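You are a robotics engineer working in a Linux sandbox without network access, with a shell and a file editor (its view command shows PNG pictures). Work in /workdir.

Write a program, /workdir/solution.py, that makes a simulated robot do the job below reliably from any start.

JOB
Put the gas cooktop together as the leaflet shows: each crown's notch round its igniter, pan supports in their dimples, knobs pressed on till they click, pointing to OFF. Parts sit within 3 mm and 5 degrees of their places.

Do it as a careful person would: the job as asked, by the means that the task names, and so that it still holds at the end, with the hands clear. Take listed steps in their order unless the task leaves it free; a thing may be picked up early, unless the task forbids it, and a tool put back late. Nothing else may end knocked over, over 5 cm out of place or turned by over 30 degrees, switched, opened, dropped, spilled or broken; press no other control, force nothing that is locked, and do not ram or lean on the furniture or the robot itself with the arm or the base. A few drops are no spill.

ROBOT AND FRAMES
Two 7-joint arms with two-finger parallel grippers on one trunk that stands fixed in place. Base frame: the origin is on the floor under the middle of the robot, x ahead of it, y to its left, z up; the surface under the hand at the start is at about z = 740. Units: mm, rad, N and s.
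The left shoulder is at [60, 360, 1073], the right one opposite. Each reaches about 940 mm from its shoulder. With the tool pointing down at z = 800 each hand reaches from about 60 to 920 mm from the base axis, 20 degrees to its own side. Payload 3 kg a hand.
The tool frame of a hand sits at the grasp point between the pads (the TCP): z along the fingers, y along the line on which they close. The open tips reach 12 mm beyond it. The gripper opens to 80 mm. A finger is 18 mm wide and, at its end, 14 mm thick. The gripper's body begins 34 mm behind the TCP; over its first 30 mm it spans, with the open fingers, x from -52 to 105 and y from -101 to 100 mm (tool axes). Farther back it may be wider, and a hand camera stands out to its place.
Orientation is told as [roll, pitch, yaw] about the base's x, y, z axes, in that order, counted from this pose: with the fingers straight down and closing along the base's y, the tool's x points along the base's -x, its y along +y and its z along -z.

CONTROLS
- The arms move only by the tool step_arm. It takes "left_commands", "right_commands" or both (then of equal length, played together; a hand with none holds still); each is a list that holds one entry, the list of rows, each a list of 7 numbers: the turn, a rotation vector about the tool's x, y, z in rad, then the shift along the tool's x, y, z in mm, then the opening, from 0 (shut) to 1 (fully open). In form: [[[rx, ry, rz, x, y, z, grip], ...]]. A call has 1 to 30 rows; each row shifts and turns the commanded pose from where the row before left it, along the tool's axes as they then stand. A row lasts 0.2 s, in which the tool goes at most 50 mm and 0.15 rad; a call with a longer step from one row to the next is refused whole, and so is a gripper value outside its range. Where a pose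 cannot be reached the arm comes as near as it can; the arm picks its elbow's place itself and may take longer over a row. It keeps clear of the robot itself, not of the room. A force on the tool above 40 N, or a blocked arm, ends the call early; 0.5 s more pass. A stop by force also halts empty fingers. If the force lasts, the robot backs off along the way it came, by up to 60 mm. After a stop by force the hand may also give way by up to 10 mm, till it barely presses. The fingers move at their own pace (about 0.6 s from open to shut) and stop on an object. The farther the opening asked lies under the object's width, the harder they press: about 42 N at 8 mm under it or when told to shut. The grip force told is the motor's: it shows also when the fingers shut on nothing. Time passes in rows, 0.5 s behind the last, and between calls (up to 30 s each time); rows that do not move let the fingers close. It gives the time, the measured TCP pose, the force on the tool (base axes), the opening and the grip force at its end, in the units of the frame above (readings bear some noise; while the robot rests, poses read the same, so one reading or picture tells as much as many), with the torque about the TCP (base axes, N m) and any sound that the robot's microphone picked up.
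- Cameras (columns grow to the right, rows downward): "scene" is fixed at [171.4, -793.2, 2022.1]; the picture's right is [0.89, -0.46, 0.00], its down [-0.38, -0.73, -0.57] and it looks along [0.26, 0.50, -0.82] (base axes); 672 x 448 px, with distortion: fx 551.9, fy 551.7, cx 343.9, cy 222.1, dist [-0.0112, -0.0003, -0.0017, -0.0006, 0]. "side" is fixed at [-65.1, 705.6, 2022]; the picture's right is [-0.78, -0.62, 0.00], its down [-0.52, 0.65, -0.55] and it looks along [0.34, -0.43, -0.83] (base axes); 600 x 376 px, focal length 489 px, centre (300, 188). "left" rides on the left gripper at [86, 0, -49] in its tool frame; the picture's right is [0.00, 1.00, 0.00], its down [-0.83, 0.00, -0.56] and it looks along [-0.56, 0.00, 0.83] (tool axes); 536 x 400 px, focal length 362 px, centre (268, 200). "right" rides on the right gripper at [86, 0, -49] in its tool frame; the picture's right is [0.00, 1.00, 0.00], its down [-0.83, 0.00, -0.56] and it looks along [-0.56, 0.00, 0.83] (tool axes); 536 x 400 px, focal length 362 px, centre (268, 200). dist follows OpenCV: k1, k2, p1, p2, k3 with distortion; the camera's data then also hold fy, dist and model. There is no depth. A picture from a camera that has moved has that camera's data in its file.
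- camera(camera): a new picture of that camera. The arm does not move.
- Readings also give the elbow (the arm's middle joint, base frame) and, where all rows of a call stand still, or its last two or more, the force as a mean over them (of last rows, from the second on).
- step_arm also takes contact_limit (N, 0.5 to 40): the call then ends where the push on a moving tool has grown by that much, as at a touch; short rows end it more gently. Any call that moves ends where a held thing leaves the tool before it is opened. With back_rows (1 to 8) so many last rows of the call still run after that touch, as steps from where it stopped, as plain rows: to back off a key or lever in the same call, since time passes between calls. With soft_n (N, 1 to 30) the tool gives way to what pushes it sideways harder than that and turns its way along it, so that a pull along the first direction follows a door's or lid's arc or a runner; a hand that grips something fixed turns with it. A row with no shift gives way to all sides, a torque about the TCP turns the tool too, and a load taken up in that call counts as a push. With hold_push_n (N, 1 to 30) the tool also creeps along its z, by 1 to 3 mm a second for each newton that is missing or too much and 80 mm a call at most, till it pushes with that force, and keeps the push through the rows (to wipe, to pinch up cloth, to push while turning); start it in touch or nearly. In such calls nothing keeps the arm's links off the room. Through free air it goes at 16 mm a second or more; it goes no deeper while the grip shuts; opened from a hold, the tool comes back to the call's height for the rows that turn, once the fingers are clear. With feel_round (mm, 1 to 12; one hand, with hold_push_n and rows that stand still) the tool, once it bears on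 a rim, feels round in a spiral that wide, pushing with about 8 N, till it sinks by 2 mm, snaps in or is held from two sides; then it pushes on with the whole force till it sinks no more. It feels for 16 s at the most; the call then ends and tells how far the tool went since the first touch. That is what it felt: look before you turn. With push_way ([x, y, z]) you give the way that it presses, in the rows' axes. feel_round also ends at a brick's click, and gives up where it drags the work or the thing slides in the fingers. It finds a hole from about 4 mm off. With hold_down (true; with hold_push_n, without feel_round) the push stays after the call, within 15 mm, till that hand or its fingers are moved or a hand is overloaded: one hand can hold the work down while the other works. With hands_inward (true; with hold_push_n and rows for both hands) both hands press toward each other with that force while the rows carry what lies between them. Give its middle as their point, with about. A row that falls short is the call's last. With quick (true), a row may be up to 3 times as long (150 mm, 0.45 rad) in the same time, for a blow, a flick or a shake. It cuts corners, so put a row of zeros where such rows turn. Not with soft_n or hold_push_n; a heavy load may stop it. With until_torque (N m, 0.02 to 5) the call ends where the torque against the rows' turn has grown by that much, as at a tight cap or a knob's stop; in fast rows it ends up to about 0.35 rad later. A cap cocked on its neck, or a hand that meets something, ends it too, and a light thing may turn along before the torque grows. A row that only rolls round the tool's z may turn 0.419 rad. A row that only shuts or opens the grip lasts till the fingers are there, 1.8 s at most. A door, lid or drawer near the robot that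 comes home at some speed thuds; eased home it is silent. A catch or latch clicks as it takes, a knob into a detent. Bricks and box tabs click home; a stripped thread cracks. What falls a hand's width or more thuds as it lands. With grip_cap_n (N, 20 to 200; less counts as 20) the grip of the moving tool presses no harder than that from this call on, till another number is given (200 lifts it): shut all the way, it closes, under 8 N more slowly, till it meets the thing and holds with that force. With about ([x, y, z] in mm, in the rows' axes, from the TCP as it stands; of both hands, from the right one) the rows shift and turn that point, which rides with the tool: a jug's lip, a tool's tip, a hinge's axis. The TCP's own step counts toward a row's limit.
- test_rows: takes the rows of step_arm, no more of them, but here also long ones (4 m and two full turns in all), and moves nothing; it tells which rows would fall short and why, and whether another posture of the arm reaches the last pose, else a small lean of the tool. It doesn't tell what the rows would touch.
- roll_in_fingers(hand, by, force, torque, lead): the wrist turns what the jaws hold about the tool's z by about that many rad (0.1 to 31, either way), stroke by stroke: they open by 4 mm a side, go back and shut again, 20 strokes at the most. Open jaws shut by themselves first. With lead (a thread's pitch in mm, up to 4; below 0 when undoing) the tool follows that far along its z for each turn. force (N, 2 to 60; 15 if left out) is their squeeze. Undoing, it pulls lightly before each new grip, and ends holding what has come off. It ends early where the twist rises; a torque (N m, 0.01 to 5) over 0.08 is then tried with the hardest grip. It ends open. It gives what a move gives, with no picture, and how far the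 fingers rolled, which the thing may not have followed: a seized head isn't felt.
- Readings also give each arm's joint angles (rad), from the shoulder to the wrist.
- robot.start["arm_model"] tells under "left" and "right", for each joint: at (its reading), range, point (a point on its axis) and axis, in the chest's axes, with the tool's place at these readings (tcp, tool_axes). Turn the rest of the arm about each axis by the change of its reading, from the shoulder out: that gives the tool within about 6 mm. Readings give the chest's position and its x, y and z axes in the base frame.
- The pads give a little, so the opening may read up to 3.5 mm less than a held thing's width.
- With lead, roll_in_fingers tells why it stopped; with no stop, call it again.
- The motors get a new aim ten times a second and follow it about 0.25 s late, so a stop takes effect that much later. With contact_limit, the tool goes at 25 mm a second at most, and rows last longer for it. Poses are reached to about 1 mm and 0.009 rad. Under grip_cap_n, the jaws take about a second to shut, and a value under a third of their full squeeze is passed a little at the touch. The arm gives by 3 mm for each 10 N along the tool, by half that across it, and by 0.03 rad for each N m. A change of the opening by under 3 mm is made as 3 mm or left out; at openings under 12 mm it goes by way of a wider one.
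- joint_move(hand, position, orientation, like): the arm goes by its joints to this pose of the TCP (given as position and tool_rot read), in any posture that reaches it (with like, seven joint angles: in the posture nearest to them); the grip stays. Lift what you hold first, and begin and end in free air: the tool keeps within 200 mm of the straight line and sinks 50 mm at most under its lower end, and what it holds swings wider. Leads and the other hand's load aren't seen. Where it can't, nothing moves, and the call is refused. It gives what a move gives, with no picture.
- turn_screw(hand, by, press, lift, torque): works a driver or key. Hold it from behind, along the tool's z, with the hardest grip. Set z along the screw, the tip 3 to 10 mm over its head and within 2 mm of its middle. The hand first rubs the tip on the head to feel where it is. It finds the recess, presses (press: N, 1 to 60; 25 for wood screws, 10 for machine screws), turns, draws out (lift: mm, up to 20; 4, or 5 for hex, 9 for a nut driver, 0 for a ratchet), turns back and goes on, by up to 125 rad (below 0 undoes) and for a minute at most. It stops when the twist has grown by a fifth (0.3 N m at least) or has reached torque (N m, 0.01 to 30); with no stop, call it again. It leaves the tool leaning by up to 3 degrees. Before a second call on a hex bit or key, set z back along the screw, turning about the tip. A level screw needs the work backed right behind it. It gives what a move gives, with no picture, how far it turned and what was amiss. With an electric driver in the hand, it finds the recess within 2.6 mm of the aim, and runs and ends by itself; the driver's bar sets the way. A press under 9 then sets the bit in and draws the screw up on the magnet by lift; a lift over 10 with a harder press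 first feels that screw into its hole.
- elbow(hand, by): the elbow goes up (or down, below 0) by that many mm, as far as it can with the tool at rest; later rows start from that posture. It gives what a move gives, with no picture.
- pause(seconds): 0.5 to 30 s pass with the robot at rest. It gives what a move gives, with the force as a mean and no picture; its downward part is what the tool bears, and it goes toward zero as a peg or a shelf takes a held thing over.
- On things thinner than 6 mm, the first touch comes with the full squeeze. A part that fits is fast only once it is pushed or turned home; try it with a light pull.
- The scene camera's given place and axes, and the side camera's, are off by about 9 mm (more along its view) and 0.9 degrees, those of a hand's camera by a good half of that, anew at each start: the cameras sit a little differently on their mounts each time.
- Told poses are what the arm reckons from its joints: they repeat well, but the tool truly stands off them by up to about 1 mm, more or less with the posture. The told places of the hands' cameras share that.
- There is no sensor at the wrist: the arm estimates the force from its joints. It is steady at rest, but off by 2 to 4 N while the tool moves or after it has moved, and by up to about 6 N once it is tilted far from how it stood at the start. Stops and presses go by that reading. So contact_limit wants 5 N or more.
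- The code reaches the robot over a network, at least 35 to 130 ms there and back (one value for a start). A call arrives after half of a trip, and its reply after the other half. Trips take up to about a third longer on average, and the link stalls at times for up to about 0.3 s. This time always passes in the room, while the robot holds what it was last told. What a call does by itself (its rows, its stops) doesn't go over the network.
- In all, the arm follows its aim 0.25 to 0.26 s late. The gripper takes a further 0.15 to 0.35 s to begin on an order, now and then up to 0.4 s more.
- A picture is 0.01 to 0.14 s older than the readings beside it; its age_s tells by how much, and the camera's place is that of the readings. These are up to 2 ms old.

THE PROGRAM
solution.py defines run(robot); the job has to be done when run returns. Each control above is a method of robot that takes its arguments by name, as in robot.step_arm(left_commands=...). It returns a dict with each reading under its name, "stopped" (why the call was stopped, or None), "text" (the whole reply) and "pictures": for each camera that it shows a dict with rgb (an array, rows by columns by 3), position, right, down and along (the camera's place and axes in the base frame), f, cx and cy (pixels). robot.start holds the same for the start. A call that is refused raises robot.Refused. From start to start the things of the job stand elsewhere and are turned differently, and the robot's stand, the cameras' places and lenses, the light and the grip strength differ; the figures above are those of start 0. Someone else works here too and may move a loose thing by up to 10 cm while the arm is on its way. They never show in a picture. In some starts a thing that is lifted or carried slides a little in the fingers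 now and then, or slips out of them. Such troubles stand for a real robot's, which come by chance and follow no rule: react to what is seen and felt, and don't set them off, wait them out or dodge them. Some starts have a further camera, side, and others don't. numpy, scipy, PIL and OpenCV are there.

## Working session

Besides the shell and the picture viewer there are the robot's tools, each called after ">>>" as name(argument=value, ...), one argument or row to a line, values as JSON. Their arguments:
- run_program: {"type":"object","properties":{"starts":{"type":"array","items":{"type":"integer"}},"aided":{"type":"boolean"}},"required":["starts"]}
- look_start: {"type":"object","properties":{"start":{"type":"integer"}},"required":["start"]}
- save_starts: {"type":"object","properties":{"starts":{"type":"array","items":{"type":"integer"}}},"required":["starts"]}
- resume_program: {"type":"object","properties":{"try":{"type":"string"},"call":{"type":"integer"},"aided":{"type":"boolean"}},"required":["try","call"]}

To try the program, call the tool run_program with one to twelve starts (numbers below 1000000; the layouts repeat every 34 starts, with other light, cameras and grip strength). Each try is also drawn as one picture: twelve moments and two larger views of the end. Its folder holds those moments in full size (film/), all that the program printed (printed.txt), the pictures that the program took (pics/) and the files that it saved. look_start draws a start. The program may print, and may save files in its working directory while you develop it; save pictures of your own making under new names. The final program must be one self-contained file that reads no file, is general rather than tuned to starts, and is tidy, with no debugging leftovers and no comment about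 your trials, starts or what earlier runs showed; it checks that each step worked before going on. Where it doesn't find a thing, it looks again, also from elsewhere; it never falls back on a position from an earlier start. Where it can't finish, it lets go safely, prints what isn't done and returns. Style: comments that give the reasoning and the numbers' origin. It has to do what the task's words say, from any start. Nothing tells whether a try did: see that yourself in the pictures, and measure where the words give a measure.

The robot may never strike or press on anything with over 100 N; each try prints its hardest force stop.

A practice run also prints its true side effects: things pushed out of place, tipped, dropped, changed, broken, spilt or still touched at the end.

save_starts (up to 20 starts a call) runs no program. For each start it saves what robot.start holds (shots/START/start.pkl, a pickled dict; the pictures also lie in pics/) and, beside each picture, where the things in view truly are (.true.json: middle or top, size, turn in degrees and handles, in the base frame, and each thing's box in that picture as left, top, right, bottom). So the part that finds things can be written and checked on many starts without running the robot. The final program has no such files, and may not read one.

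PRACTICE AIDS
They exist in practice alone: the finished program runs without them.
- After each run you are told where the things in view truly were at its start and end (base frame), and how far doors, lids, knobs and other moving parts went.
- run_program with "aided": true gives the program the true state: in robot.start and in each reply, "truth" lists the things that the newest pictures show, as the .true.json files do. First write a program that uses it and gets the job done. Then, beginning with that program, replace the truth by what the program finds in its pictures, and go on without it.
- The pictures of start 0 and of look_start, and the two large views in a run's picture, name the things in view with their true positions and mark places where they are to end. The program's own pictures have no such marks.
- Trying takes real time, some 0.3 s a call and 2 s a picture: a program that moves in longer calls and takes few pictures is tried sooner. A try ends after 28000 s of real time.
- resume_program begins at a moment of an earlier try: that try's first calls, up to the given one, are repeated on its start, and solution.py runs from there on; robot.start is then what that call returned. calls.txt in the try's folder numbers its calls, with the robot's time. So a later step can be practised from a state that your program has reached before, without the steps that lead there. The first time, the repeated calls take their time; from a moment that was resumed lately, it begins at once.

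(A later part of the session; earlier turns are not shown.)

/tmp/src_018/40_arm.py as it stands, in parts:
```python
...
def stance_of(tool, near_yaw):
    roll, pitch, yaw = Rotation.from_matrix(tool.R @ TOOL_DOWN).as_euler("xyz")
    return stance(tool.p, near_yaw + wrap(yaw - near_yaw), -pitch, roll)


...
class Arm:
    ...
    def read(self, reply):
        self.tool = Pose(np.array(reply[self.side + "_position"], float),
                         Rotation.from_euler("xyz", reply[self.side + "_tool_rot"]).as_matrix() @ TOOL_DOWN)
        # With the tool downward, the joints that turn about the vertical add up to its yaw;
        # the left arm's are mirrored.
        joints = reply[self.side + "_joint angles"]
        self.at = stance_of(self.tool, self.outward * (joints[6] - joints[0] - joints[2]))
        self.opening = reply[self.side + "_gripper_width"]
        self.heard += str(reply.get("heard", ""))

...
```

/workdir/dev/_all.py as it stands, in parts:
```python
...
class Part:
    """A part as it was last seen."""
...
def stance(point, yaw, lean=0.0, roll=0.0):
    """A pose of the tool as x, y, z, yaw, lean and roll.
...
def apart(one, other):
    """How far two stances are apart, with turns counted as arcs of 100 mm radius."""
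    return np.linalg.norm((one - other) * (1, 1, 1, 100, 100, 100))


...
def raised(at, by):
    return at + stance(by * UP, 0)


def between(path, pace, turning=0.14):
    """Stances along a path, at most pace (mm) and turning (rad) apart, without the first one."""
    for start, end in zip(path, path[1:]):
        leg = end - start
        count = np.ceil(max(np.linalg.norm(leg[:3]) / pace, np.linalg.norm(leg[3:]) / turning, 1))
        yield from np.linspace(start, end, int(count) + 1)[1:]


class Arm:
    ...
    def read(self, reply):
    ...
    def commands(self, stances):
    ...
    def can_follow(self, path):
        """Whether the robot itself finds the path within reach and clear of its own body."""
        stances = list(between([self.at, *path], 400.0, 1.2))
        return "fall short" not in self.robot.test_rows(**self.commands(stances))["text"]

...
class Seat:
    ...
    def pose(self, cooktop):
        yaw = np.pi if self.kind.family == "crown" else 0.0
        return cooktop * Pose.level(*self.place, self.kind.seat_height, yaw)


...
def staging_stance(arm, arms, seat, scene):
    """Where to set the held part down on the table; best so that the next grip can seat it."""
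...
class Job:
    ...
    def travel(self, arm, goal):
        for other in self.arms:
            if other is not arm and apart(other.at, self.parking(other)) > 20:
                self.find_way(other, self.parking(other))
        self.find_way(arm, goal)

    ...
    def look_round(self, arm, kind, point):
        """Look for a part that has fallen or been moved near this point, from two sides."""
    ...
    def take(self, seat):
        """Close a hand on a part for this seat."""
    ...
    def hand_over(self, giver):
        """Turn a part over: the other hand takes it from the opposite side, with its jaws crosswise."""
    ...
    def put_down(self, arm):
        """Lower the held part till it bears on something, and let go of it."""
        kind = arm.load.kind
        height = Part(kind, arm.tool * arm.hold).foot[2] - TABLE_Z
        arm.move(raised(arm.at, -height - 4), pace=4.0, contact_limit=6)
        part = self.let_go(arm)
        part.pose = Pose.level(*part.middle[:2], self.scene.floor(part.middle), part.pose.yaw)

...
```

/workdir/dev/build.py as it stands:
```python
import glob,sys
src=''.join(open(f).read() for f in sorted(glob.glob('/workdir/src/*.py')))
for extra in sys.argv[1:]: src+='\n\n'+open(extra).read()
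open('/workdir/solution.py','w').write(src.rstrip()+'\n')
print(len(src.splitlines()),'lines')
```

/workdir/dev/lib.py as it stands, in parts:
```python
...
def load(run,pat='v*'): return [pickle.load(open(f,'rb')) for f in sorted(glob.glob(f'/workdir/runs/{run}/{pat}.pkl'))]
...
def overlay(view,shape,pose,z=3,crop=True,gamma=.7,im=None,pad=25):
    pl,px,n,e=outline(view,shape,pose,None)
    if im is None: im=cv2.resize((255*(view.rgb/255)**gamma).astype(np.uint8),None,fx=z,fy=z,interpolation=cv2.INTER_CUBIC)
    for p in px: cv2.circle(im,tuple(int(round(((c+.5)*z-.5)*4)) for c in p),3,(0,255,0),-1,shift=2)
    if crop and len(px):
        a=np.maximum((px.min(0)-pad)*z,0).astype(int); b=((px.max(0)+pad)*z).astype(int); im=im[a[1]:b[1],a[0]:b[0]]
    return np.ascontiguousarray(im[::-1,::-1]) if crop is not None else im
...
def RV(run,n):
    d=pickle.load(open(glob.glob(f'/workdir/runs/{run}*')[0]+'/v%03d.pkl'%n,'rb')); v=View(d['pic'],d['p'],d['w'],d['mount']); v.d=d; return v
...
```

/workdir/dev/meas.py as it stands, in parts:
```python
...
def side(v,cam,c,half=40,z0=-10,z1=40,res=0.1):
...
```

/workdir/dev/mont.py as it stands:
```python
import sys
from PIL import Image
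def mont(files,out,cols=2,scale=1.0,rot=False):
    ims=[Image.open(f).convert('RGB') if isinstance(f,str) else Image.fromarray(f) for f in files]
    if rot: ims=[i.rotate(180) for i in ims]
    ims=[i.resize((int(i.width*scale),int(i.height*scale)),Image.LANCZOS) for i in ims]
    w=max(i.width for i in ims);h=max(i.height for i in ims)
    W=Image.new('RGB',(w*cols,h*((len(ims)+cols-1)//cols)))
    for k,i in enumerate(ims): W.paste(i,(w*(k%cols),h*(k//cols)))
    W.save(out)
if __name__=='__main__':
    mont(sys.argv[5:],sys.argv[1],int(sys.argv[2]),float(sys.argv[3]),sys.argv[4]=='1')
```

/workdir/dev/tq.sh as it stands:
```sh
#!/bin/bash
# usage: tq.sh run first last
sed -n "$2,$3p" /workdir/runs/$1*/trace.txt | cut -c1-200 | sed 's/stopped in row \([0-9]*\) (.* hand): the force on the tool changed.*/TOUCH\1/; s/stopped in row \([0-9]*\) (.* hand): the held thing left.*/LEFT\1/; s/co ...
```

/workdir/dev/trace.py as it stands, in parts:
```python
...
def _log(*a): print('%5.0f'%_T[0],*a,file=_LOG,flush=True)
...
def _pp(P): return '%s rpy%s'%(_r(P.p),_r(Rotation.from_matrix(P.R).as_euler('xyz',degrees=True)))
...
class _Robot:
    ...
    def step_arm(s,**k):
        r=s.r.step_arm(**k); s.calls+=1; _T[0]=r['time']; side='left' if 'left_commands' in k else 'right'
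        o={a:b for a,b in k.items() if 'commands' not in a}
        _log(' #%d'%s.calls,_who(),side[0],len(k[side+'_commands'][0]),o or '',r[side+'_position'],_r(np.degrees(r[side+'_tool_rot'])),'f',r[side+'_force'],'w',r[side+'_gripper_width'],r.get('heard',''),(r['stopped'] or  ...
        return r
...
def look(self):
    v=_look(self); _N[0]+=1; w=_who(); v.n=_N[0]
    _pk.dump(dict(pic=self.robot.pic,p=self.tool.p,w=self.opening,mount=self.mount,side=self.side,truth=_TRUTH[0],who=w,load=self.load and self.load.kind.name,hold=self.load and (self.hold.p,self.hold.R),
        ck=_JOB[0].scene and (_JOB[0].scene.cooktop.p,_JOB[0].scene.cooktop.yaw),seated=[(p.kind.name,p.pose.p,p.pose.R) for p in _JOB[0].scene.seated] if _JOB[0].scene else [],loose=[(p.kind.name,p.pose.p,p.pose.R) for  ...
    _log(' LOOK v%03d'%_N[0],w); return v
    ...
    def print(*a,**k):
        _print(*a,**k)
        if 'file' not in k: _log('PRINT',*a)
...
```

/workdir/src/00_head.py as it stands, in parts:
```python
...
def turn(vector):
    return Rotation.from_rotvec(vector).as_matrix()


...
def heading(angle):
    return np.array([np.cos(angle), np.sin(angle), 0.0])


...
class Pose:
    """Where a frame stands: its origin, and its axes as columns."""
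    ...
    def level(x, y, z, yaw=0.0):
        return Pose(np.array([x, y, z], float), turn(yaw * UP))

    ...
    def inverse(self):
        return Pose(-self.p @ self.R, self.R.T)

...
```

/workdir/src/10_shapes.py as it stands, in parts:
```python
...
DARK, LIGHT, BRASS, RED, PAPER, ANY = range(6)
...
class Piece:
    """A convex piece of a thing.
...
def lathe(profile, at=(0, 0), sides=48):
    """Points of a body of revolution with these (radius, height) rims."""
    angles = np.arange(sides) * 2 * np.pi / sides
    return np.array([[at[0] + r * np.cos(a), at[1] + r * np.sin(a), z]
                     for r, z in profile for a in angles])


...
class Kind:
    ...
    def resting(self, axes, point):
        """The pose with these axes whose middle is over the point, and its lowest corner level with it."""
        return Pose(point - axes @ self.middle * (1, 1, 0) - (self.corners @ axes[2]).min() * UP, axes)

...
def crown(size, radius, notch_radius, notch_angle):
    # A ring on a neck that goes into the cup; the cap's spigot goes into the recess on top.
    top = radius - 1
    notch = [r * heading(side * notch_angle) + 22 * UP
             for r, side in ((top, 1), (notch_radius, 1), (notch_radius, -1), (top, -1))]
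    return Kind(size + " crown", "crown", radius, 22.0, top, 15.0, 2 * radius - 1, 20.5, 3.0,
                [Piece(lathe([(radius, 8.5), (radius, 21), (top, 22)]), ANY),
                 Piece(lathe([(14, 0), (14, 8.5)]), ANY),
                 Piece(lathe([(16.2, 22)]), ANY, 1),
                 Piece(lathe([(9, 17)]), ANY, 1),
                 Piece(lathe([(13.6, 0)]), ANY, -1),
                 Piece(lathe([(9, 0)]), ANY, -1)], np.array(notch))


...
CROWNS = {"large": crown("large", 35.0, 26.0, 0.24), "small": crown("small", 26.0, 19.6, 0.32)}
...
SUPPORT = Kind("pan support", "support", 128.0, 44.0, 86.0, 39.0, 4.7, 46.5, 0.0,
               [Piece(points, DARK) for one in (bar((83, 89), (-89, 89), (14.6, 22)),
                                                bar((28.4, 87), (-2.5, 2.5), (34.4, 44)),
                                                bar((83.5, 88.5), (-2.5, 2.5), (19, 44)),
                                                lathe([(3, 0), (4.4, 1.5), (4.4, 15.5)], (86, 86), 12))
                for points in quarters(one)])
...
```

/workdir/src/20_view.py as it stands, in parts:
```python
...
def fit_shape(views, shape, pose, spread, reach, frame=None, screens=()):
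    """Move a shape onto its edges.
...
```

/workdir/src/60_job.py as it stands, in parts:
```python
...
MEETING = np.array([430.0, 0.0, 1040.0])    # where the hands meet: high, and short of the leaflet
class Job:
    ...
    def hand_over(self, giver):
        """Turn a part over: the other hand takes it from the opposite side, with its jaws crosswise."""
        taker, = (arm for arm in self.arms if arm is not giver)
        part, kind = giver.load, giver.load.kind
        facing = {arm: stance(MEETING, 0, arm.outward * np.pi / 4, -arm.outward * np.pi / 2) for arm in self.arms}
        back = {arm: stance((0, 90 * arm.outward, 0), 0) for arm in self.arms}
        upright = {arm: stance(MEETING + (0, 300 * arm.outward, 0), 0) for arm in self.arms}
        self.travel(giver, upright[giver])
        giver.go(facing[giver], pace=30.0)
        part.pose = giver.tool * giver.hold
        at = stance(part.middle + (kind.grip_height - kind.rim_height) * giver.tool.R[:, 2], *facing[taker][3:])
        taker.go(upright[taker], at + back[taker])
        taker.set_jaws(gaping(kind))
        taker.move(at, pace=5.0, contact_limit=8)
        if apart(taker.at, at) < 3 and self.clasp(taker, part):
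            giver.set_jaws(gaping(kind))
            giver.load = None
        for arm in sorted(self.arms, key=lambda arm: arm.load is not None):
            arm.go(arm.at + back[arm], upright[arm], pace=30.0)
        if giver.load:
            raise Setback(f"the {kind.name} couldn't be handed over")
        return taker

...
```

View /workdir/v/m.png

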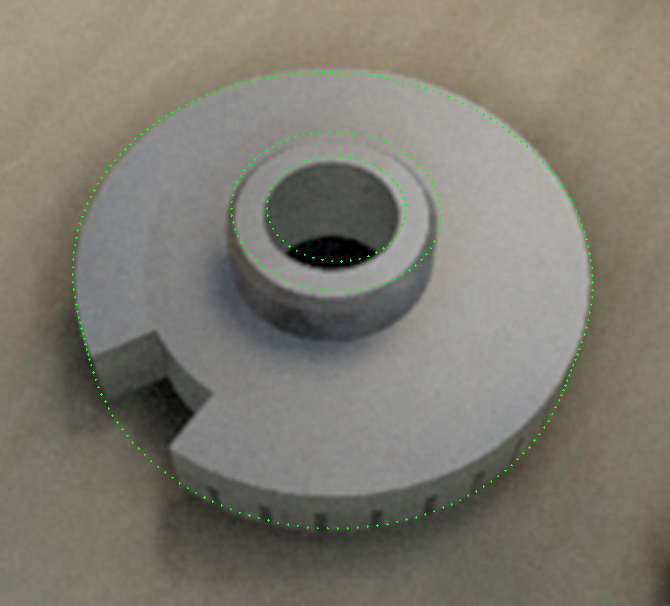

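```bash
cd /workdir && python - <<'E'
import sys; sys.path.insert(0,'/workdir/dev')
from lib import *
np.set_printoptions(precision=2,suppress=True)
k=CROWNS['large']; vs=[RV('017_start41',n) for n in (22,23)]
P=k.resting(turn((np.pi,0,0)),np.array([567.5,408,740.]))
f=fit_shape(vs,k.shape[:2],P,(3,3,0,0,0,0),3); print(f.match,f.pose.p); f2=fit_shape(vs,k.shape[:2],P,(3,3,3,0,0,0),3); print(f2.match,f2.pose.p)
P=f.pose
for rs in (np.arange(12,14.6,.4),np.arange(8.2,9.9,.4)):
  for z in (0,.5,1):
    print(z,[(round(r,1),round(fit_shape(vs[1:],[Piece(lathe([(r,z)]),ANY,-1)],P,(.01,.01,0,0,0,0),.5).match,2)) for r in rs])
cv2.imwrite('/workdir/v/m.png',overlay(vs[1],k.shape,P)[...,::-1])
E
```

```text
0.92436615918812 [567.57 408.39 762.  ]
0.9211457367514221 [567.68 408.15 761.4 ]
0 [(np.float64(12.0), np.float64(0.25)), (np.float64(12.4), np.float64(0.89)), (np.float64(12.8), np.float64(0.84)), (np.float64(13.2), np.float64(0.21)), (np.float64(13.6), np.float64(0.4)), (np.float64(14.0), np.float64(0.25)), (np.float64(14.4), np.float64(0.17))]
0.5 [(np.float64(12.0), np.float64(0.07)), (np.float64(12.4), np.float64(0.9)), (np.float64(12.8), np.float64(0.9)), (np.float64(13.2), np.float64(0.1)), (np.float64(13.6), np.float64(0.36)), (np.float64(14.0), np.float64(0.5)), (np.float64(14.4), np.float64(0.3))]
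1 [(np.float64(12.0), np.float64(0.3)), (np.float64(12.4), np.float64(0.57)), (np.float64(12.8), np.float64(0.58)), (np.float64(13.2), np.float64(0.4)), (np.float64(13.6), np.float64(0.29)), (np.float64(14.0), np.float64(0.56)), (np.float64(14.4), np.float64(0.4))]
0 [(np.float64(8.2), np.float64(0.23)), (np.float64(8.6), np.float64(1.0)), (np.float64(9.0), np.float64(0.85)), (np.float64(9.4), np.float64(0.0)), (np.float64(9.8), np.float64(0.02))]
0.5 [(np.float64(8.2), np.float64(0.3)), (np.float64(8.6), np.float64(0.71)), (np.float64(9.0), np.float64(0.74)), (np.float64(9.4), np.float64(0.39)), (np.float64(9.8), np.float64(0.03))]
1 [(np.float64(8.2), np.float64(0.4)), (np.float64(8.6), np.float64(0.31)), (np.float64(9.0), np.float64(0.45)), (np.float64(9.4), np.float64(0.46)), (np.float64(9.8), np.float64(0.29))]
```

View /workdir/v/m.png

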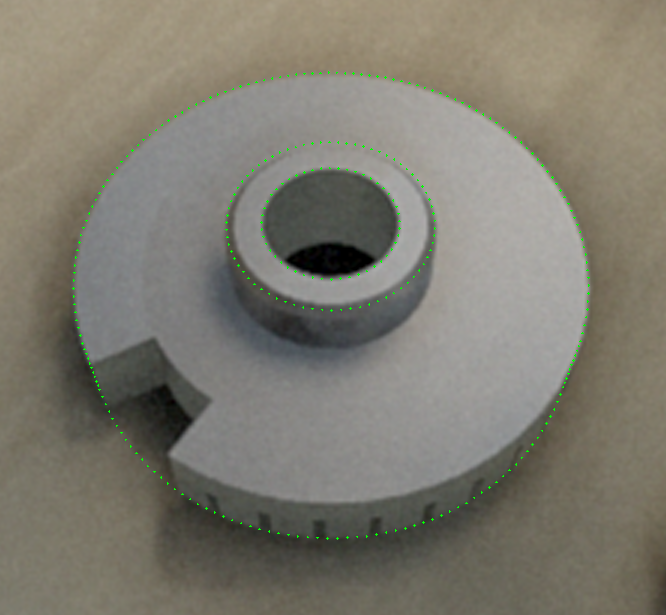

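```bash
cd /workdir && sed -i 's/lathe(\[(13.6, 0)\]), ANY, -1/lathe([(12.6, 0)]), ANY, -1/; s/lathe(\[(9, 0)\]), ANY, -1/lathe([(8.8, 0)]), ANY, -1/' src/10_shapes.py && cat > dev/exp4.py <<'E'
# dev: turn each round part over before it is installed
_fill=Job.fill
def fill(self,seat):
    if seat.kind is not SUPPORT and not seat.name.startswith('near'):
        try:
            g=self.take(seat); k=seat.kind
            arm=self.hand_over(g.arm)
            _log('FLIPPED in hand',arm.side,arm.opening,_pp(arm.hold))
            arm.look()
            foot=Part(k,arm.tool*arm.hold).foot
            arm.hold=arm.tool.inverse()*Pose.level(*foot,0)
            at=staging_stance(arm,self.arms,seat,self.scene)
            self.travel(arm,raised(at,30)); part=arm.load; self.put_down(arm)
            self.scene.loose.remove(part); self.fallen.add(k); self.look_round(arm,k,part.middle)
        except (Setback,self.refusal) as e: print('spoil',seat.name,e)
    _fill(self,seat)
Job.fill=fill
E
python dev/build.py dev/trace.py dev/exp4.py
```

```text
1742 lines
```

>>> run_program(
  starts=[42,46],
  aided=true,
)

```text
start 42: the program ran to its end; ended at 1161 s after 637 calls; force stops 0; side effects: none; picture: runs/019_start42/film.png
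truly, at the start (base frame, mm): large burner crown middle [597.0, 364.0, 751.0], turned -147.0 degrees; large burner cap middle [718.0, 378.0, 746.0], turned 23.0 degrees; pan support middle [424.0, 462.0, 762.0], turned 99.0 degrees; spindle seal middle [885.0, -235.0, 744.0], turned -65.0 degrees; small burner crown middle [626.0, -356.0, 751.0], turned -144.0 degrees; small burner cap middle [487.0, -538.0, 746.0], turned 106.0 degrees; pan support middle [429.0, -367.0, 762.0], turned -170.0 degrees; spindle seal middle [720.0, -273.0, 744.0], turned 149.0 degrees; cooktop knob middle [753.0, -497.0, 753.0], turned 121.0 degrees; cooktop knob middle [812.0, -253.0, 753.0], turned -125.0 degrees; leaflet middle [829.0, 72.0, 873.0], turned -105.0 degrees
truly, at the end (base frame, mm): large burner crown middle [506.0, 160.0, 804.0], turned -90.0 degrees; large burner cap middle [506.0, 160.0, 816.0], turned -6.0 degrees; pan support middle [505.0, 160.0, 812.0], turned 90.0 degrees; spindle seal middle [450.0, -178.0, 794.0], turned -46.0 degrees; small burner crown middle [506.0, -35.0, 804.0], turned -89.0 degrees; small burner cap middle [506.0, -35.0, 816.0], turned 155.0 degrees; pan support middle [505.0, -35.0, 812.0], turned -90.0 degrees; spindle seal middle [560.0, -178.0, 794.0], turned -131.0 degrees; cooktop knob middle [450.0, -178.0, 805.0], turned -92.0 degrees; cooktop knob middle [560.0, -178.0, 805.0], turned -91.0 degrees
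not done: []
time 1161 real 1093 cpu 63 calls 637 pics 109

start 46: the program ran to its end; ended at 567 s after 364 calls; force stops 0; side effects: none; picture: runs/019_start46/film.png
truly, at the start (base frame, mm): large burner crown middle [759.0, 323.0, 751.0], turned 1.0 degrees; large burner cap middle [637.0, 377.0, 746.0], turned -31.0 degrees; pan support middle [467.0, 337.0, 762.0], turned -98.0 degrees; spindle seal middle [900.0, -362.0, 744.0], turned -110.0 degrees; small burner crown middle [684.0, -342.0, 751.0], turned -131.0 degrees; small burner cap middle [564.0, -579.0, 746.0], turned -162.0 degrees; pan support middle [488.0, -433.0, 762.0], turned 176.0 degrees; spindle seal middle [787.0, -482.0, 744.0], turned 103.0 degrees; cooktop knob middle [668.0, -542.0, 753.0], turned 38.0 degrees; cooktop knob middle [775.0, -418.0, 753.0], turned -15.0 degrees
truly, at the end (base frame, mm): large burner crown middle [556.0, 111.0, 804.0], turned -83.0 degrees; large burner cap middle [513.0, 48.0, 796.0], turned 119.0 degrees; pan support middle [467.0, 337.0, 762.0], turned -98.0 degrees; spindle seal middle [900.0, -362.0, 744.0], turned -110.0 degrees; small burner crown middle [555.0, -85.0, 804.0], turned -90.0 degrees; small burner cap middle [564.0, -579.0, 746.0], turned -162.0 degrees; pan support middle [488.0, -433.0, 762.0], turned 176.0 degrees; spindle seal middle [500.0, -228.0, 794.0], turned 142.0 degrees; cooktop knob middle [500.0, -228.0, 805.0], turned -89.0 degrees; cooktop knob middle [775.0, -418.0, 753.0], turned -15.0 degrees
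d one
small cap: the left arm was stopped: stopped in row 2 (left hand): the arm was blocked; the commanded pose is now the measured one
small cap: the left arm was stopped: stopped in row 2 (left hand): the arm was blocked; the commanded pose is now the measured one
small cap: the left arm was stopped: stopped in row 2 (left hand): the arm was blocked; the commanded pose is now the measured one
small cap: the left arm was stopped: stopped in row 1 (left hand): the arm was blocked (forearm on something outside); the commanded pose is now the measured one
small cap: the left arm was stopped: stopped in row 2 (left hand): the arm was blocked; the commanded pose is now the measured one
spoil far seal the left arm was stopped: stopped in row 2 (left hand): the arm was blocked; the commanded pose is now the measured one
far seal: the left arm was stopped: stopped in row 2 (left hand): the arm was blocked; the commanded pose is now the measured one
far seal: the left arm was stopped: stopped in row 2 (left hand): the arm was blocked (forearm on something outside); the commanded pose is now the measured one
far seal: the left arm was stopped: stopped in row 2 (left hand): the arm was blocked (forearm on something outside); the commanded pose is now the measured one
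far seal: the left arm was stopped: stopped in row 2 (left hand): the arm was blocked; the commanded pose is now the measured one
far seal: the left arm was stopped: stopped in row 2 (left hand): the arm was blocked; the commanded pose is now the measured one
far seal: the left arm was stopped: stopped in row 2 (left hand): the arm was blocked; the commanded pose is now the measured one
far seal: the left arm was stopped: stopped in row 2 (left hand): the arm was blocked; the commanded pose is now the measured one
far seal: the left arm was stopped: stopped in row 2 (left hand): the arm was blocked; the commanded pose is now the measured one
near seal: the left arm was stopped: stopped in row 1 (left hand): the arm was blocked; the commanded pose is now the measured one
near seal: the left arm was stopped: stopped in row 2 (left hand): the arm was blocked; the commanded pose is now the measured one
near seal: the left arm was stopped: stopped in row 1 (left hand): the arm was blocked; the commanded pose is now the measured one
not done: ['large cap', 'small cap', 'pan support over the large burner', 'pan support over the small burner', 'far seal', 'far knob']
time 567 real 562 cpu 41 calls 364 pics 56
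```

```bash
cd /workdir && grep -n -E "ROUND|FLIPPED|SEATED|PRINT" runs/019_start42/trace.txt | cut -c1-250 | sed 's/, /,/g; s/\.0\b//g' | head -40; n=$(grep -n -m1 hand_over runs/019_start42/trace.txt | cut -d: -f1); dev/tq.sh 019_start42 $n $((n+16)); echo; grep -n -E "ROUND|FLIPPED|SEATED|PRINT" runs/019_start46/trace.txt | cut -c1-200 | sed 's/, /,/g; s/\.0\b//g' | head -12
```

```text
74:  114 FLIPPED in hand right 68.8 [-0.2,-0,-10.6] rpy[-0.4,0.1,-70.5]
85:  133 ROUND large crown [636,-456,755] [([635.7,-456.2,747],180,0.94)] []
147:  226 SEATED large crown [([505,160,804],-90,0,[793,815])]
171:  274 FLIPPED in hand left 50.4 [0.5,-0,-9.8] rpy[0.2,0,-100.1]
182:  291 ROUND small crown [601,420,755] [([601.8,416.5,747],180,0.96)] [([505,160,804],0),([602,417,751],180)]
243:  382 SEATED small crown [([506,-36,804],-89,0,[793,815])]
266:  431 FLIPPED in hand right 71.4 [0.6,0,-0.2] rpy[0.4,-0,90.1]
277:  449 ROUND large cap [673,-385,748] [([672.5,-385.2,743.5],180,1)] [([672,-386,746],180),([487,-538,746],0)]
330:  525 SEATED large cap [([506,160,816],-6,0,[810,822])]
352:  571 FLIPPED in hand left 52.6 [-0.1,0,-0.6] rpy[0.1,-0,109.6]
363:  589 ROUND small cap [741,351,748] [([740.4,350.7,743.5],180,1)] [([506,160,816],0),([740,351,746],180)]
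416:  670 SEATED small cap [([506,-35,816],155,0,[810,822])]
451:  708 SEATED pan support over the large burner [([505,160,812],90,0,[790,834])]
481:  741 SEATED pan support over the small burner [([505,-35,812],-90,0,[790,834])]
502:  784 FLIPPED in hand left 21 [0.8,-0,4.9] rpy[0.4,0.1,80.3]
514:  806 ROUND spindle seal [354,-350,744] [([885.4,-232.8,744.5],0,1),([355.2,-351.2,744.3],0,1)] [([885,-235,744],0),([355,-350,745],180)]
571:  905 SEATED far seal [([560,-178,794],-131,0,[790,799])]
623:  962 SEATED near seal [([450,-178,794],-46,0,[790,799])]
645: 1007 FLIPPED in hand left 36.4 [-0.9,-0,-5.1] rpy[-0.1,0.2,-19.7]
662: 1030 ROUND knob [390,-315,754] [([811.9,-252.1,754],0,0.97),([389.9,-315.5,752],180,0.87)] [([390,-315,753],180),([812,-253,753],0)]
696: 1067 SEATED far knob [([560,-178,805],-91,0,[792,818])]
757: 1155 SEATED near knob [([450,-178,805],-92,0,[792,818])]
760: 1161 PRINT not done: []
 88 #67 hand_over l 16 [430.3,300,1040.1] [-0.1,0.3,-0.1] f [-2,-1.4,0.1] w 68.8 
 91 #68 hand_over l 15 [431.5,-0.6,1039.6] [-89.7,-45.4,-0.2] f [3,-0.8,-1.7] w 68.8 
 97 #69 hand_over r 23 [431.5,-102.1,1037.6] [89.8,45.1,0] f [2.5,2.4,0.2] w 80 
 98 #70 hand_over r 2 [431.5,-102.1,1037.6] [89.8,45.1,0] f [2.5,2.4,0.1] w 80 
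 102 #71 hand_over r 21 {'cl': 8} [431.6,-11.1,1039.9] [89.8,45.1,-0.4] f [1.9,4.1,1.4] w 80 
 104 #72 clasp r 2 [431.1,-10.6,1039.4] [89.7,45.1,-0.4] f [0,3.5,1.9] w 68.8 
 106 #73 hand_over l 2 [431.1,0.2,1039.4] [-89.7,-45.3,-0.2] f [1.7,-1.2,-2.1] w 79.6 
 110 #74 hand_over l 19 [429.3,299.9,1039.2] [-0.1,0.2,0.1] f [-2.3,0.5,1.1] w 79.6 
 114 #75 hand_over r 19 [430.8,-300.4,1040] [0.1,0.1,0.2] f [-0.5,1.2,-0.3] w 68.8 
 114 FLIPPED in hand right 68.8 [-0.2,0,-10.6] rpy[-0.4,0.1,-70.5]
 114 LOOK v020 fill
 118 #78 fill l 8 [339,524.8,1060.2] [0.1,-0.1,0] f [-0.9,0.5,1.9] w 79.6 
 122 #80 fill r 17 [634.6,-455.7,781.1] [0.1,0.4,-29.8] f [-1.5,1.5,0.9] w 68.8 
 125 #81 put_down r 11 {'cl': 6} [635.4,-456,753.7] [0.1,0.3,-29.8] f [0.2,0.3,0.7] w 68.8 TOUCH10
 126 #82 let_go r 2 [635.4,-456,753.7] [0.1,0.3,-29.8] f [0.2,0.3,0.6] w 79.8 
 128 #83 let_go r 6 [634.5,-455.7,808.3] [0.1,0.3,-29.8] f [0.7,0,-0.9] w 79.8 
 131 #85 look_round r 9 [654.1,-535.3,1018.2] [0.1,26.2,-29.8] f [0,1.7,1.3] w 79.8 

74:   88 ROUND large crown [759,322,755] [([685.5,287.3,755],0,0.97)] [([686,288,751],0),([684,-342,751],0)]
96:  132 FLIPPED in hand right 68.2 [-0.9,0,-9.2] rpy[0.5,0,89.7]
107:  150 ROUND large crown [475,-610,755] [([474.7,-609.9,747],180,0.96)] [([475,-610,751],180),([684,-342,751],0)]
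169:  240 SEATED large crown [([556,110,804],-90,0,[793,815])]
192:  287 FLIPPED in hand left 50.9 [0.7,0,-9.9] rpy[0.1,-0.2,140.3]
203:  304 ROUND small crown [755,302,755] [([753.6,303.7,747],180,0.93)] [([556,110,804],0),([754,304,751],180)]
264:  396 SEATED small crown [([555,-85,804],-90,0,[793,815])]
285:  435 PRINT spoil large cap the left arm was stopped: stopped in row 6 (left hand): the arm was blocked; the commanded pose is now the measured one
288:  438 PRINT large cap: the left arm was stopped: stopped in row 2 (left hand): the arm was blocked; the commanded pose is now the measured one
291:  440 PRINT large cap: the left arm was stopped: stopped in row 2 (left hand): the arm was blocked; the commanded pose is now the measured one
294:  443 PRINT large cap: the left arm was stopped: stopped in row 2 (left hand): the arm was blocked; the commanded pose is now the measured one
297:  445 PRINT large cap: the left arm was stopped: stopped in row 2 (left hand): the arm was blocked (forearm on something outside); the commanded pose is now the measured one
```

```bash
cd /workdir && dev/tq.sh 019_start46 276 292; python - <<'E'
import pickle,numpy as np
s=pickle.load(open('/workdir/shots/0/start.pkl','rb')) if __import__('os').path.exists('/workdir/shots/0/start.pkl') else pickle.load(open(sorted(__import__('glob').glob('/workdir/shots/*/start.pkl'))[0],'rb'))
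for k,v in s['arm_model']['left'].items(): print(k,np.round(v,3).tolist())
print(s['left_joint angles'],s['left_elbow'])
E
ls runs/019_start46/film
```

```text
 412 #242 clasp l 2 [636.8,377,755] [-0.1,-0.2,0.2] f [0,0.6,0.4] w 70.7 
 416 #244 hand_over l 17 [429.9,299.1,1040.4] [-0.1,-0.1,0.2] f [-0.1,2.7,-1.5] w 70.7 
 420 #245 hand_over l 15 [429,0.4,1038.4] [-90,-45,-0.2] f [-3,5,-1.6] w 70.7 
 425 #246 hand_over r 23 [427.4,-104.6,1040.6] [90.6,45.1,0.6] f [2,-0.5,2.3] w 66.9 
 426 #247 hand_over r 2 [427.3,-104.6,1040.6] [90.6,45.1,0.6] f [2,-0.4,2.2] w 80 
 431 #248 hand_over r 20 {'cl': 8} [429.2,-15.1,1037.7] [89.7,44.9,0.1] f [-0.3,-1,1.8] w 80 
 432 #249 clasp r 2 [429.6,-14.9,1038.1] [89.9,44.8,0] f [2,-0.4,5] w 70.7 
 434 #250 hand_over l 2 [429.6,0.2,1039.2] [-89.9,-45,-0.3] f [-3.1,5.4,0.1] w 80 
 435 #251 hand_over l 19 [429.4,97.8,1039.4] [-87.2,-43,0.1] f [-3.6,5.3,-0.1] w 80 stopped in row 6 (left hand): the arm was blocked; the commanded pose is now the measured one
 435 PRINT spoil large cap the left arm was stopped: stopped in row 6 (left hand): the arm was blocked; the commanded pose is now the measured one
 437 #252 empty_hands r 3 [428,-14.1,1036.7] [89.8,44.9,0] f [0.1,-0.6,1.7] w 70.7 
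 438 #254 hand_over l 15 [428,97.6,1040.9] [-87.1,-42.9,0] f [-3.9,5,-0.8] w 80 stopped in row 2 (left hand): the arm was blocked; the commanded pose is now the measured one
 438 PRINT large cap: the left arm was stopped: stopped in row 2 (left hand): the arm was blocked; the commanded pose is now the measured one
 439 #255 empty_hands r 3 [427.7,-14.1,1036.8] [89.8,44.8,0.1] f [0.3,0.4,2.2] w 70.7 
 440 #257 hand_over l 15 [424.5,86,1041.5] [-87,-42.1,0.1] f [-4.5,5.1,-0.7] w 80 stopped in row 2 (left hand): the arm was blocked; the commanded pose is now the measured one
 440 PRINT large cap: the left arm was stopped: stopped in row 2 (left hand): the arm was blocked; the commanded pose is now the measured one
 442 #258 empty_hands r 3 [427.8,-13.9,1036.4] [89.7,44.9,0] f [0.2,-0.6,1.4] w 70.7 
at [0.177, -0.246, 0.138, 2.515, 0.044, 0.871, 0.282]
range [[-2.862, 2.862], [-1.728, 1.728], [-2.862, 2.862], [0.105, 3.037], [-2.862, 2.862], [-0.576, 3.124], [-3.648, 2.077]]
point [[60.0, 360.0, 0.0], [60.0, 360.0, 0.0], [-15.7, 373.5, 306.5], [60.3, 348.4, 326.4], [392.4, 248.3, 142.1], [392.4, 248.3, 142.1], [477.0, 223.7, 35.1]]
axis [[0.0, 0.0, -1.0], [0.176, 0.984, 0.0], [0.24, -0.043, -0.97], [0.306, 0.952, 0.034], [-0.735, 0.213, 0.644], [0.279, 0.96, 0.0], [-0.0, 0.0, 1.0]]
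00_0s.png
01_26s.png
02_52s.png
03_87s.png
04_115s.png
05_148s.png
06_190s.png
07_248s.png
08_312s.png
09_387s.png
10_483s.png
11_567s.pngTraceback (most recent call last):
  File "<stdin>", line 3, in <module>
    return _wrapfunc(a, 'round', decimals=decimals, out=out)
    return _wrapit(obj, method, *args, **kwds)
    result = getattr(arr, method)(*args, **kwds)
numpy._core._exceptions._UFuncOutputCastingError: Cannot cast ufunc 'multiply' output from dtype('float64') to dtype('bool') with casting rule 'same_kind'
```

View /workdir/runs/019_start46/film.png

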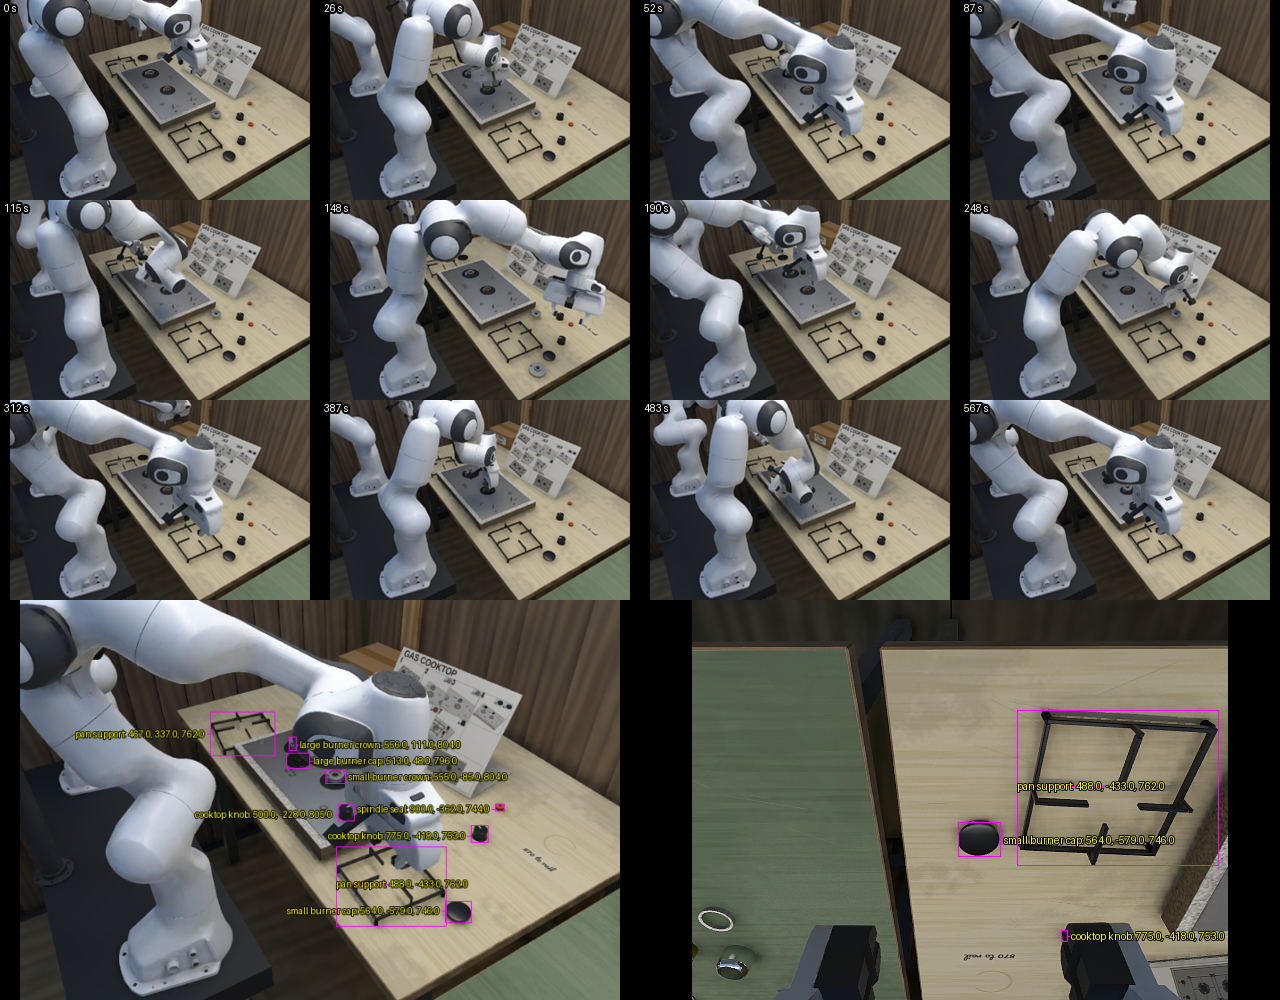

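```bash
cd /workdir && sed -i "s/'w',r\[side+'_gripper_width'\],/'w',r[side+'_gripper_width'],'e',_r(r[side+'_elbow'],0),/" dev/trace.py && cat > dev/exp5.py <<'E'
def run(robot):
    arms=[Arm(robot,'right'),Arm(robot,'left')]
    def go(arm,path):
        E=[]
        for at in between([arm.at,*path],90.,.45):
            st=list(between([arm.at,at],45.))+[at]
            r=robot.step_arm(**arm.commands(st)); arm.read(r); E.append(r[arm.side+'_elbow'])
            if r['stopped']: return 'STOP '+r['stopped'][:90]
        E=np.array(E); return 'out%d zmin%d off%.0f'%((E[:,1]*arm.outward).max(),E[:,2].min(),apart(arm.at,path[-1]))+' q'+str(np.round(r[arm.side+'_joint angles'],1).tolist())
    for arm in arms:
        other,=[a for a in arms if a is not arm]
        other.go(stance((340,600*other.outward,1060),0))
        for x,y,spin,yaw in ((430,0,1,0),(430,0,-1,0),(430,-130,1,0),(430,-130,-1,0),(430,-60,1,25),(430,-60,-1,25)):
            yaw=np.radians(yaw); M=np.array([x,y,1040.])
            face=stance(M,yaw,spin*arm.outward*np.pi/4,-arm.outward*np.pi/2); back=face+stance(55*arm.outward*heading(yaw+np.pi/2),0)
            up=stance(M+(0,260*arm.outward,0),0)
            arm.go(up)
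            ok=arm.can_follow([back,face])
            print(arm.side[0],x,y,spin,round(np.degrees(yaw)),ok,*((go(arm,[back,face]),'|',go(arm,[back,up])[:22]) if ok else ()))
E
python dev/build.py dev/exp5.py
```

```text
1681 lines
```

>>> run_program(
  starts=[47],
  aided=true,
)

```text
start 47: the program crashed; ended at 191 s after 134 calls; force stops 0; side effects: none; picture: runs/020_start47/film.png
truly, at the start (base frame, mm): large burner crown middle [367.0, 451.0, 751.0], turned 44.0 degrees; large burner cap middle [586.0, 582.0, 746.0], turned -12.0 degrees; pan support middle [428.0, 617.0, 762.0], turned -89.0 degrees; spindle seal middle [716.0, -258.0, 744.0], turned 16.0 degrees; small burner crown middle [686.0, -417.0, 751.0], turned -126.0 degrees; small burner cap middle [546.0, -361.0, 746.0], turned 14.0 degrees; pan support middle [301.0, -273.0, 762.0], turned -113.0 degrees; spindle seal middle [531.0, -250.0, 744.0], turned 64.0 degrees; cooktop knob middle [596.0, -142.0, 753.0], turned 164.0 degrees; cooktop knob middle [496.0, -192.0, 753.0], turned -72.0 degrees; leaflet middle [721.0, 141.0, 873.0], turned -97.0 degrees
truly, at the end (base frame, mm): large burner crown middle [367.0, 451.0, 751.0], turned 44.0 degrees; large burner cap middle [586.0, 582.0, 746.0], turned -12.0 degrees; pan support middle [428.0, 617.0, 762.0], turned -89.0 degrees; spindle seal middle [716.0, -258.0, 744.0], turned 16.0 degrees; small burner crown middle [686.0, -417.0, 751.0], turned -126.0 degrees; small burner cap middle [546.0, -361.0, 746.0], turned 14.0 degrees; pan support middle [301.0, -273.0, 762.0], turned -113.0 degrees; spindle seal middle [531.0, -250.0, 744.0], turned 64.0 degrees; cooktop knob middle [596.0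, -142.0, 753.0], turned 164.0 degrees; cooktop knob middle [496.0, -192.0, 753.0], turned -72.0 degrees; leaflet middle [721.0, 141.0, 873.0], turned -97.0 degrees
r 430 0 1 0 True out378 zmin1390 off2 q[0.6, -0.0, -0.1, 2.6, 1.9, 1.3, -0.2] | out375 zmin1392 off1 q
r 430 0 -1 0 True out507 zmin1362 off1 q[2.0, -0.3, -1.5, 2.5, 1.8, 1.0, -1.9] | out502 zmin1365 off1 q
r 430 -130 1 0 True out391 zmin1395 off1 q[0.4, -0.1, -0.3, 2.7, 1.6, 1.5, -0.2] | out394 zmin1388 off1 q
r 430 -130 -1 0 True out627 zmin1244 off1 q[1.6, -1.0, -1.4, 2.7, 1.1, 0.6, -1.6] | out628 zmin1257 off1 q
r 430 -60 1 25 True out384 zmin1368 off1 q[0.4, 0.2, -0.2, 2.4, 1.4, 1.7, -0.2] | out388 zmin1368 off1 q
r 430 -60 -1 25 True out482 zmin1341 off1 q[2.1, -0.5, -1.8, 2.4, 1.2, 1.3, -1.6] | out470 zmin1207 off1 q
l 430 0 1 0 True out436 zmin1386 off1 q[1.0, -0.0, -0.6, 2.6, 1.9, 1.3, -1.8] | out441 zmin1385 off1 q
l 430 0 -1 0 True out365 zmin1390 off1 q[0.4, -0.0, 0.0, 2.6, 1.9, 1.3, -0.2] | out365 zmin1391 off1 q
l 430 -130 1 0 True out361 zmin1371 off1 q[0.8, 0.2, -0.0, 2.3, 2.2, 1.2, -1.8] | out363 zmin1382 off1 q
l 430 -130 -1 0 True out345 zmin1371 off1 q[0.5, 0.2, 0.2, 2.3, 2.2, 1.1, -0.3] | out344 zmin1382 off1 q
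Traceback (most recent call last):
  File "solution.py", line 1681, in run
    print(arm.side[0],x,y,spin,round(np.degrees(yaw)),ok,*((go(arm,[back,face]),'|',go(arm,[back,up])[:22]) if ok else ()))
                                                            ~~^^^^^^^^^^^^^^^^^
  File "solution.py", line 1669, in go
    r=robot.step_arm(**arm.commands(st)); arm.read(r); E.append(r[arm.side+'_elbow'])
Refused: the rows must be a list of 1 to 30 entries
```

```bash
cd /workdir && python - <<'E'
exec(open('/dev/stdin').read()) if 0 else None
open('/workdir/dev/ed.py','w').write('''def sub(p,pairs):
    p='/workdir/'+p; s=open(p).read()
    for a,b in pairs:
        assert a in s,(p,a)
        s=s.replace(a,b)
    open(p,'w').write(s)
def cut(p,start,end,new):
    p='/workdir/'+p; s=open(p).read(); i=s.index(start); j=s.index(end,i) if end else len(s)
    open(p,'w').write(s[:i]+new+s[j:])
''')
import sys; sys.path.insert(0,'/workdir/dev')
from ed import *
sub('src/60_job.py',[('''        facing = {arm: stance(MEETING, 0, arm.outward * np.pi / 4, -arm.outward * np.pi / 2) for arm in self.arms}
        back = {arm: stance((0, 90 * arm.outward, 0), 0) for arm in self.arms}
        upright = {arm: stance(MEETING + (0, 300 * arm.outward, 0), 0) for arm in self.arms}
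''','''        # Turned this way about their own axes, the hands keep the left elbow away from the wall.
        facing = {arm: stance(MEETING, 0, *np.radians((-60, -90) if arm.side == "left" else (30, 90))) for arm in self.arms}
        back = {arm: stance((0, 60 * arm.outward, 0), 0) for arm in self.arms}
        upright = {arm: stance(MEETING + (0, 280 * arm.outward, 0), 0) for arm in self.arms}
''')])
sub('src/40_arm.py',[('''        self.at = stance_of(self.tool, self.outward * (joints[6] - joints[0] - joints[2]))
''','''        downward = self.tool.R[2, 2] < -0.5
        self.at = stance_of(self.tool, self.outward * (joints[6] - joints[0] - joints[2]) if downward else 0.0)
''')])
E
sed -n 514,623p runs/019_start42/trace.txt | grep -E "CHOOSE|LOOK|fit|hand_over r 2 |hold" | cut -c1-170 | sed 's/, /,/g; s/\.0\b//g; s/  */ /g' | head -40
```

```text
 806 CHOOSE far seal right c4.5 [355.2,-351.2,754] [30,0,0] direct
 816 LOOK v080 watch
 816 fit refit m1.00 n73 d [0.3,2.1,0] rpy[0,-0,0] -> [355.5,-349.1,739.8] 0
 816 fit refit m1.00 n73 d [-0.2,1.8,0] rpy[0,-0,0] -> [354.9,-349.4,749] 0
 816 CHOOSE far seal right c2.6 [355.5,-349.1,754] [30,0,0] direct
 822 LOOK v081 close_on
 822 fit refit m0.56 n102 d [0.4,0.3,0] rpy[0,-0,0] -> [355.9,-348.8,739.8] 0
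 822 fit refit m0.92 n105 d [-0.5,-0.3,0] rpy[0,-0,-0] -> [354.9,-349.4,749] -0
 846 #465 hand_over r 2 [431.3,-0.4,1039.6] [90.2,44.9,0.3] f [1.5,3.1,0.7] w 37.8 
 874 CHOOSE far seal right c4.5 [356.7,-350.8,754.2] [30,0,0] direct
 884 LOOK v082 watch
 884 fit refit m1.00 n73 d [0.7,-0.1,-0] rpy[-0,0,-0] -> [357.4,-350.9,740] 60
 884 fit refit m1.00 n74 d [0.2,-0.4,-0] rpy[-0,0,-0] -> [356.9,-351.3,749.2] -60
 884 CHOOSE far seal right c2.5 [357.4,-350.9,754.2] [30,0,0] direct
 889 LOOK v083 close_on
 889 fit refit m0.96 n100 d [0.1,0.4,-0] rpy[-0,0,0] -> [357.5,-350.6,740] 60
 889 fit refit m0.81 n101 d [-0.9,-0.2,-0] rpy[-0,0,-0] -> [356.5,-351.1,749.2] -60
 895 LOOK v084 line_up
 895 fit check_hold m0.94 n32 d [0,-0.4,0.2] rpy[0.2,0,-0] -> [560.1,-177.8,828.3] 120.3
 895 hold [-0.2,-0,13.4] part [560.1,-177.8,828.3] rpy[-0,-0.2,120.3] [([560,-178,832],-130,0,[828,837])]
 895 fit plate_in m0.80 n176 d [-0.5,1,0.3] rpy[0,0,0] -> [504.8,-34.1,790.3] 0.1
 905 LOOK v085 inspect
 905 fit plate_in m0.78 n135 d [-1,0.8,0.4] rpy[0,-0,0] -> [504.4,-34.3,790.4] 0.1
 905 fit inspect m0.93 n80 d [-0,0.3,-0.1] rpy[0,-0,-0] -> [559.5,-176.9,790.2] 120.1
 905 CHOOSE near seal right c19.8 [884.5,-233.8,756.7] [50,23,0] STAGE
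 910 LOOK v086 watch
 910 fit refit m1.00 n85 d [0.3,-0.3,0] rpy[0,-0,-0] -> [885.6,-233.1,740] -0
 910 fit refit m1.00 n84 d [-0.3,-1,-0] rpy[-0,0,0] -> [885,-233.8,749.2] 0
 910 CHOOSE near seal right c17.8 [884.7,-234.1,756.7] [50,23,0] STAGE
 916 LOOK v087 close_on
 916 fit refit m0.99 n111 d [0.4,0.2,0] rpy[0,-0,-0] -> [886,-232.9,740] -0
 916 fit refit m0.79 n113 d [-0.3,-0.7,0] rpy[0,-0,0] -> [885.3,-233.8,749.2] 0
 931 CHOOSE near seal right c4.9 [425.5,-312.9,754.2] [79.9,0,0] direct
 935 LOOK v088 watch
 935 fit refit m1.00 n73 d [-0.2,-1.2,-0] rpy[-0,0,-0] -> [425.3,-314,740] 29.9
 935 fit refit m1.00 n74 d [-0.3,-1.8,-0] rpy[-0,0,0] -> [425.2,-314.7,749.2] -29.9
 935 CHOOSE near seal right c3.4 [425.3,-314,754.2] [79.9,0,0] direct
 940 LOOK v089 close_on
 940 fit refit m1.00 n105 d [-0,0.2,0] rpy[0,-0,-0] -> [425.3,-313.8,740] 29.9
 940 fit refit m0.94 n108 d [-0.2,-0.9,-0] rpy[0,-0,0] -> [425.1,-314.9,749.2] -29.9
```

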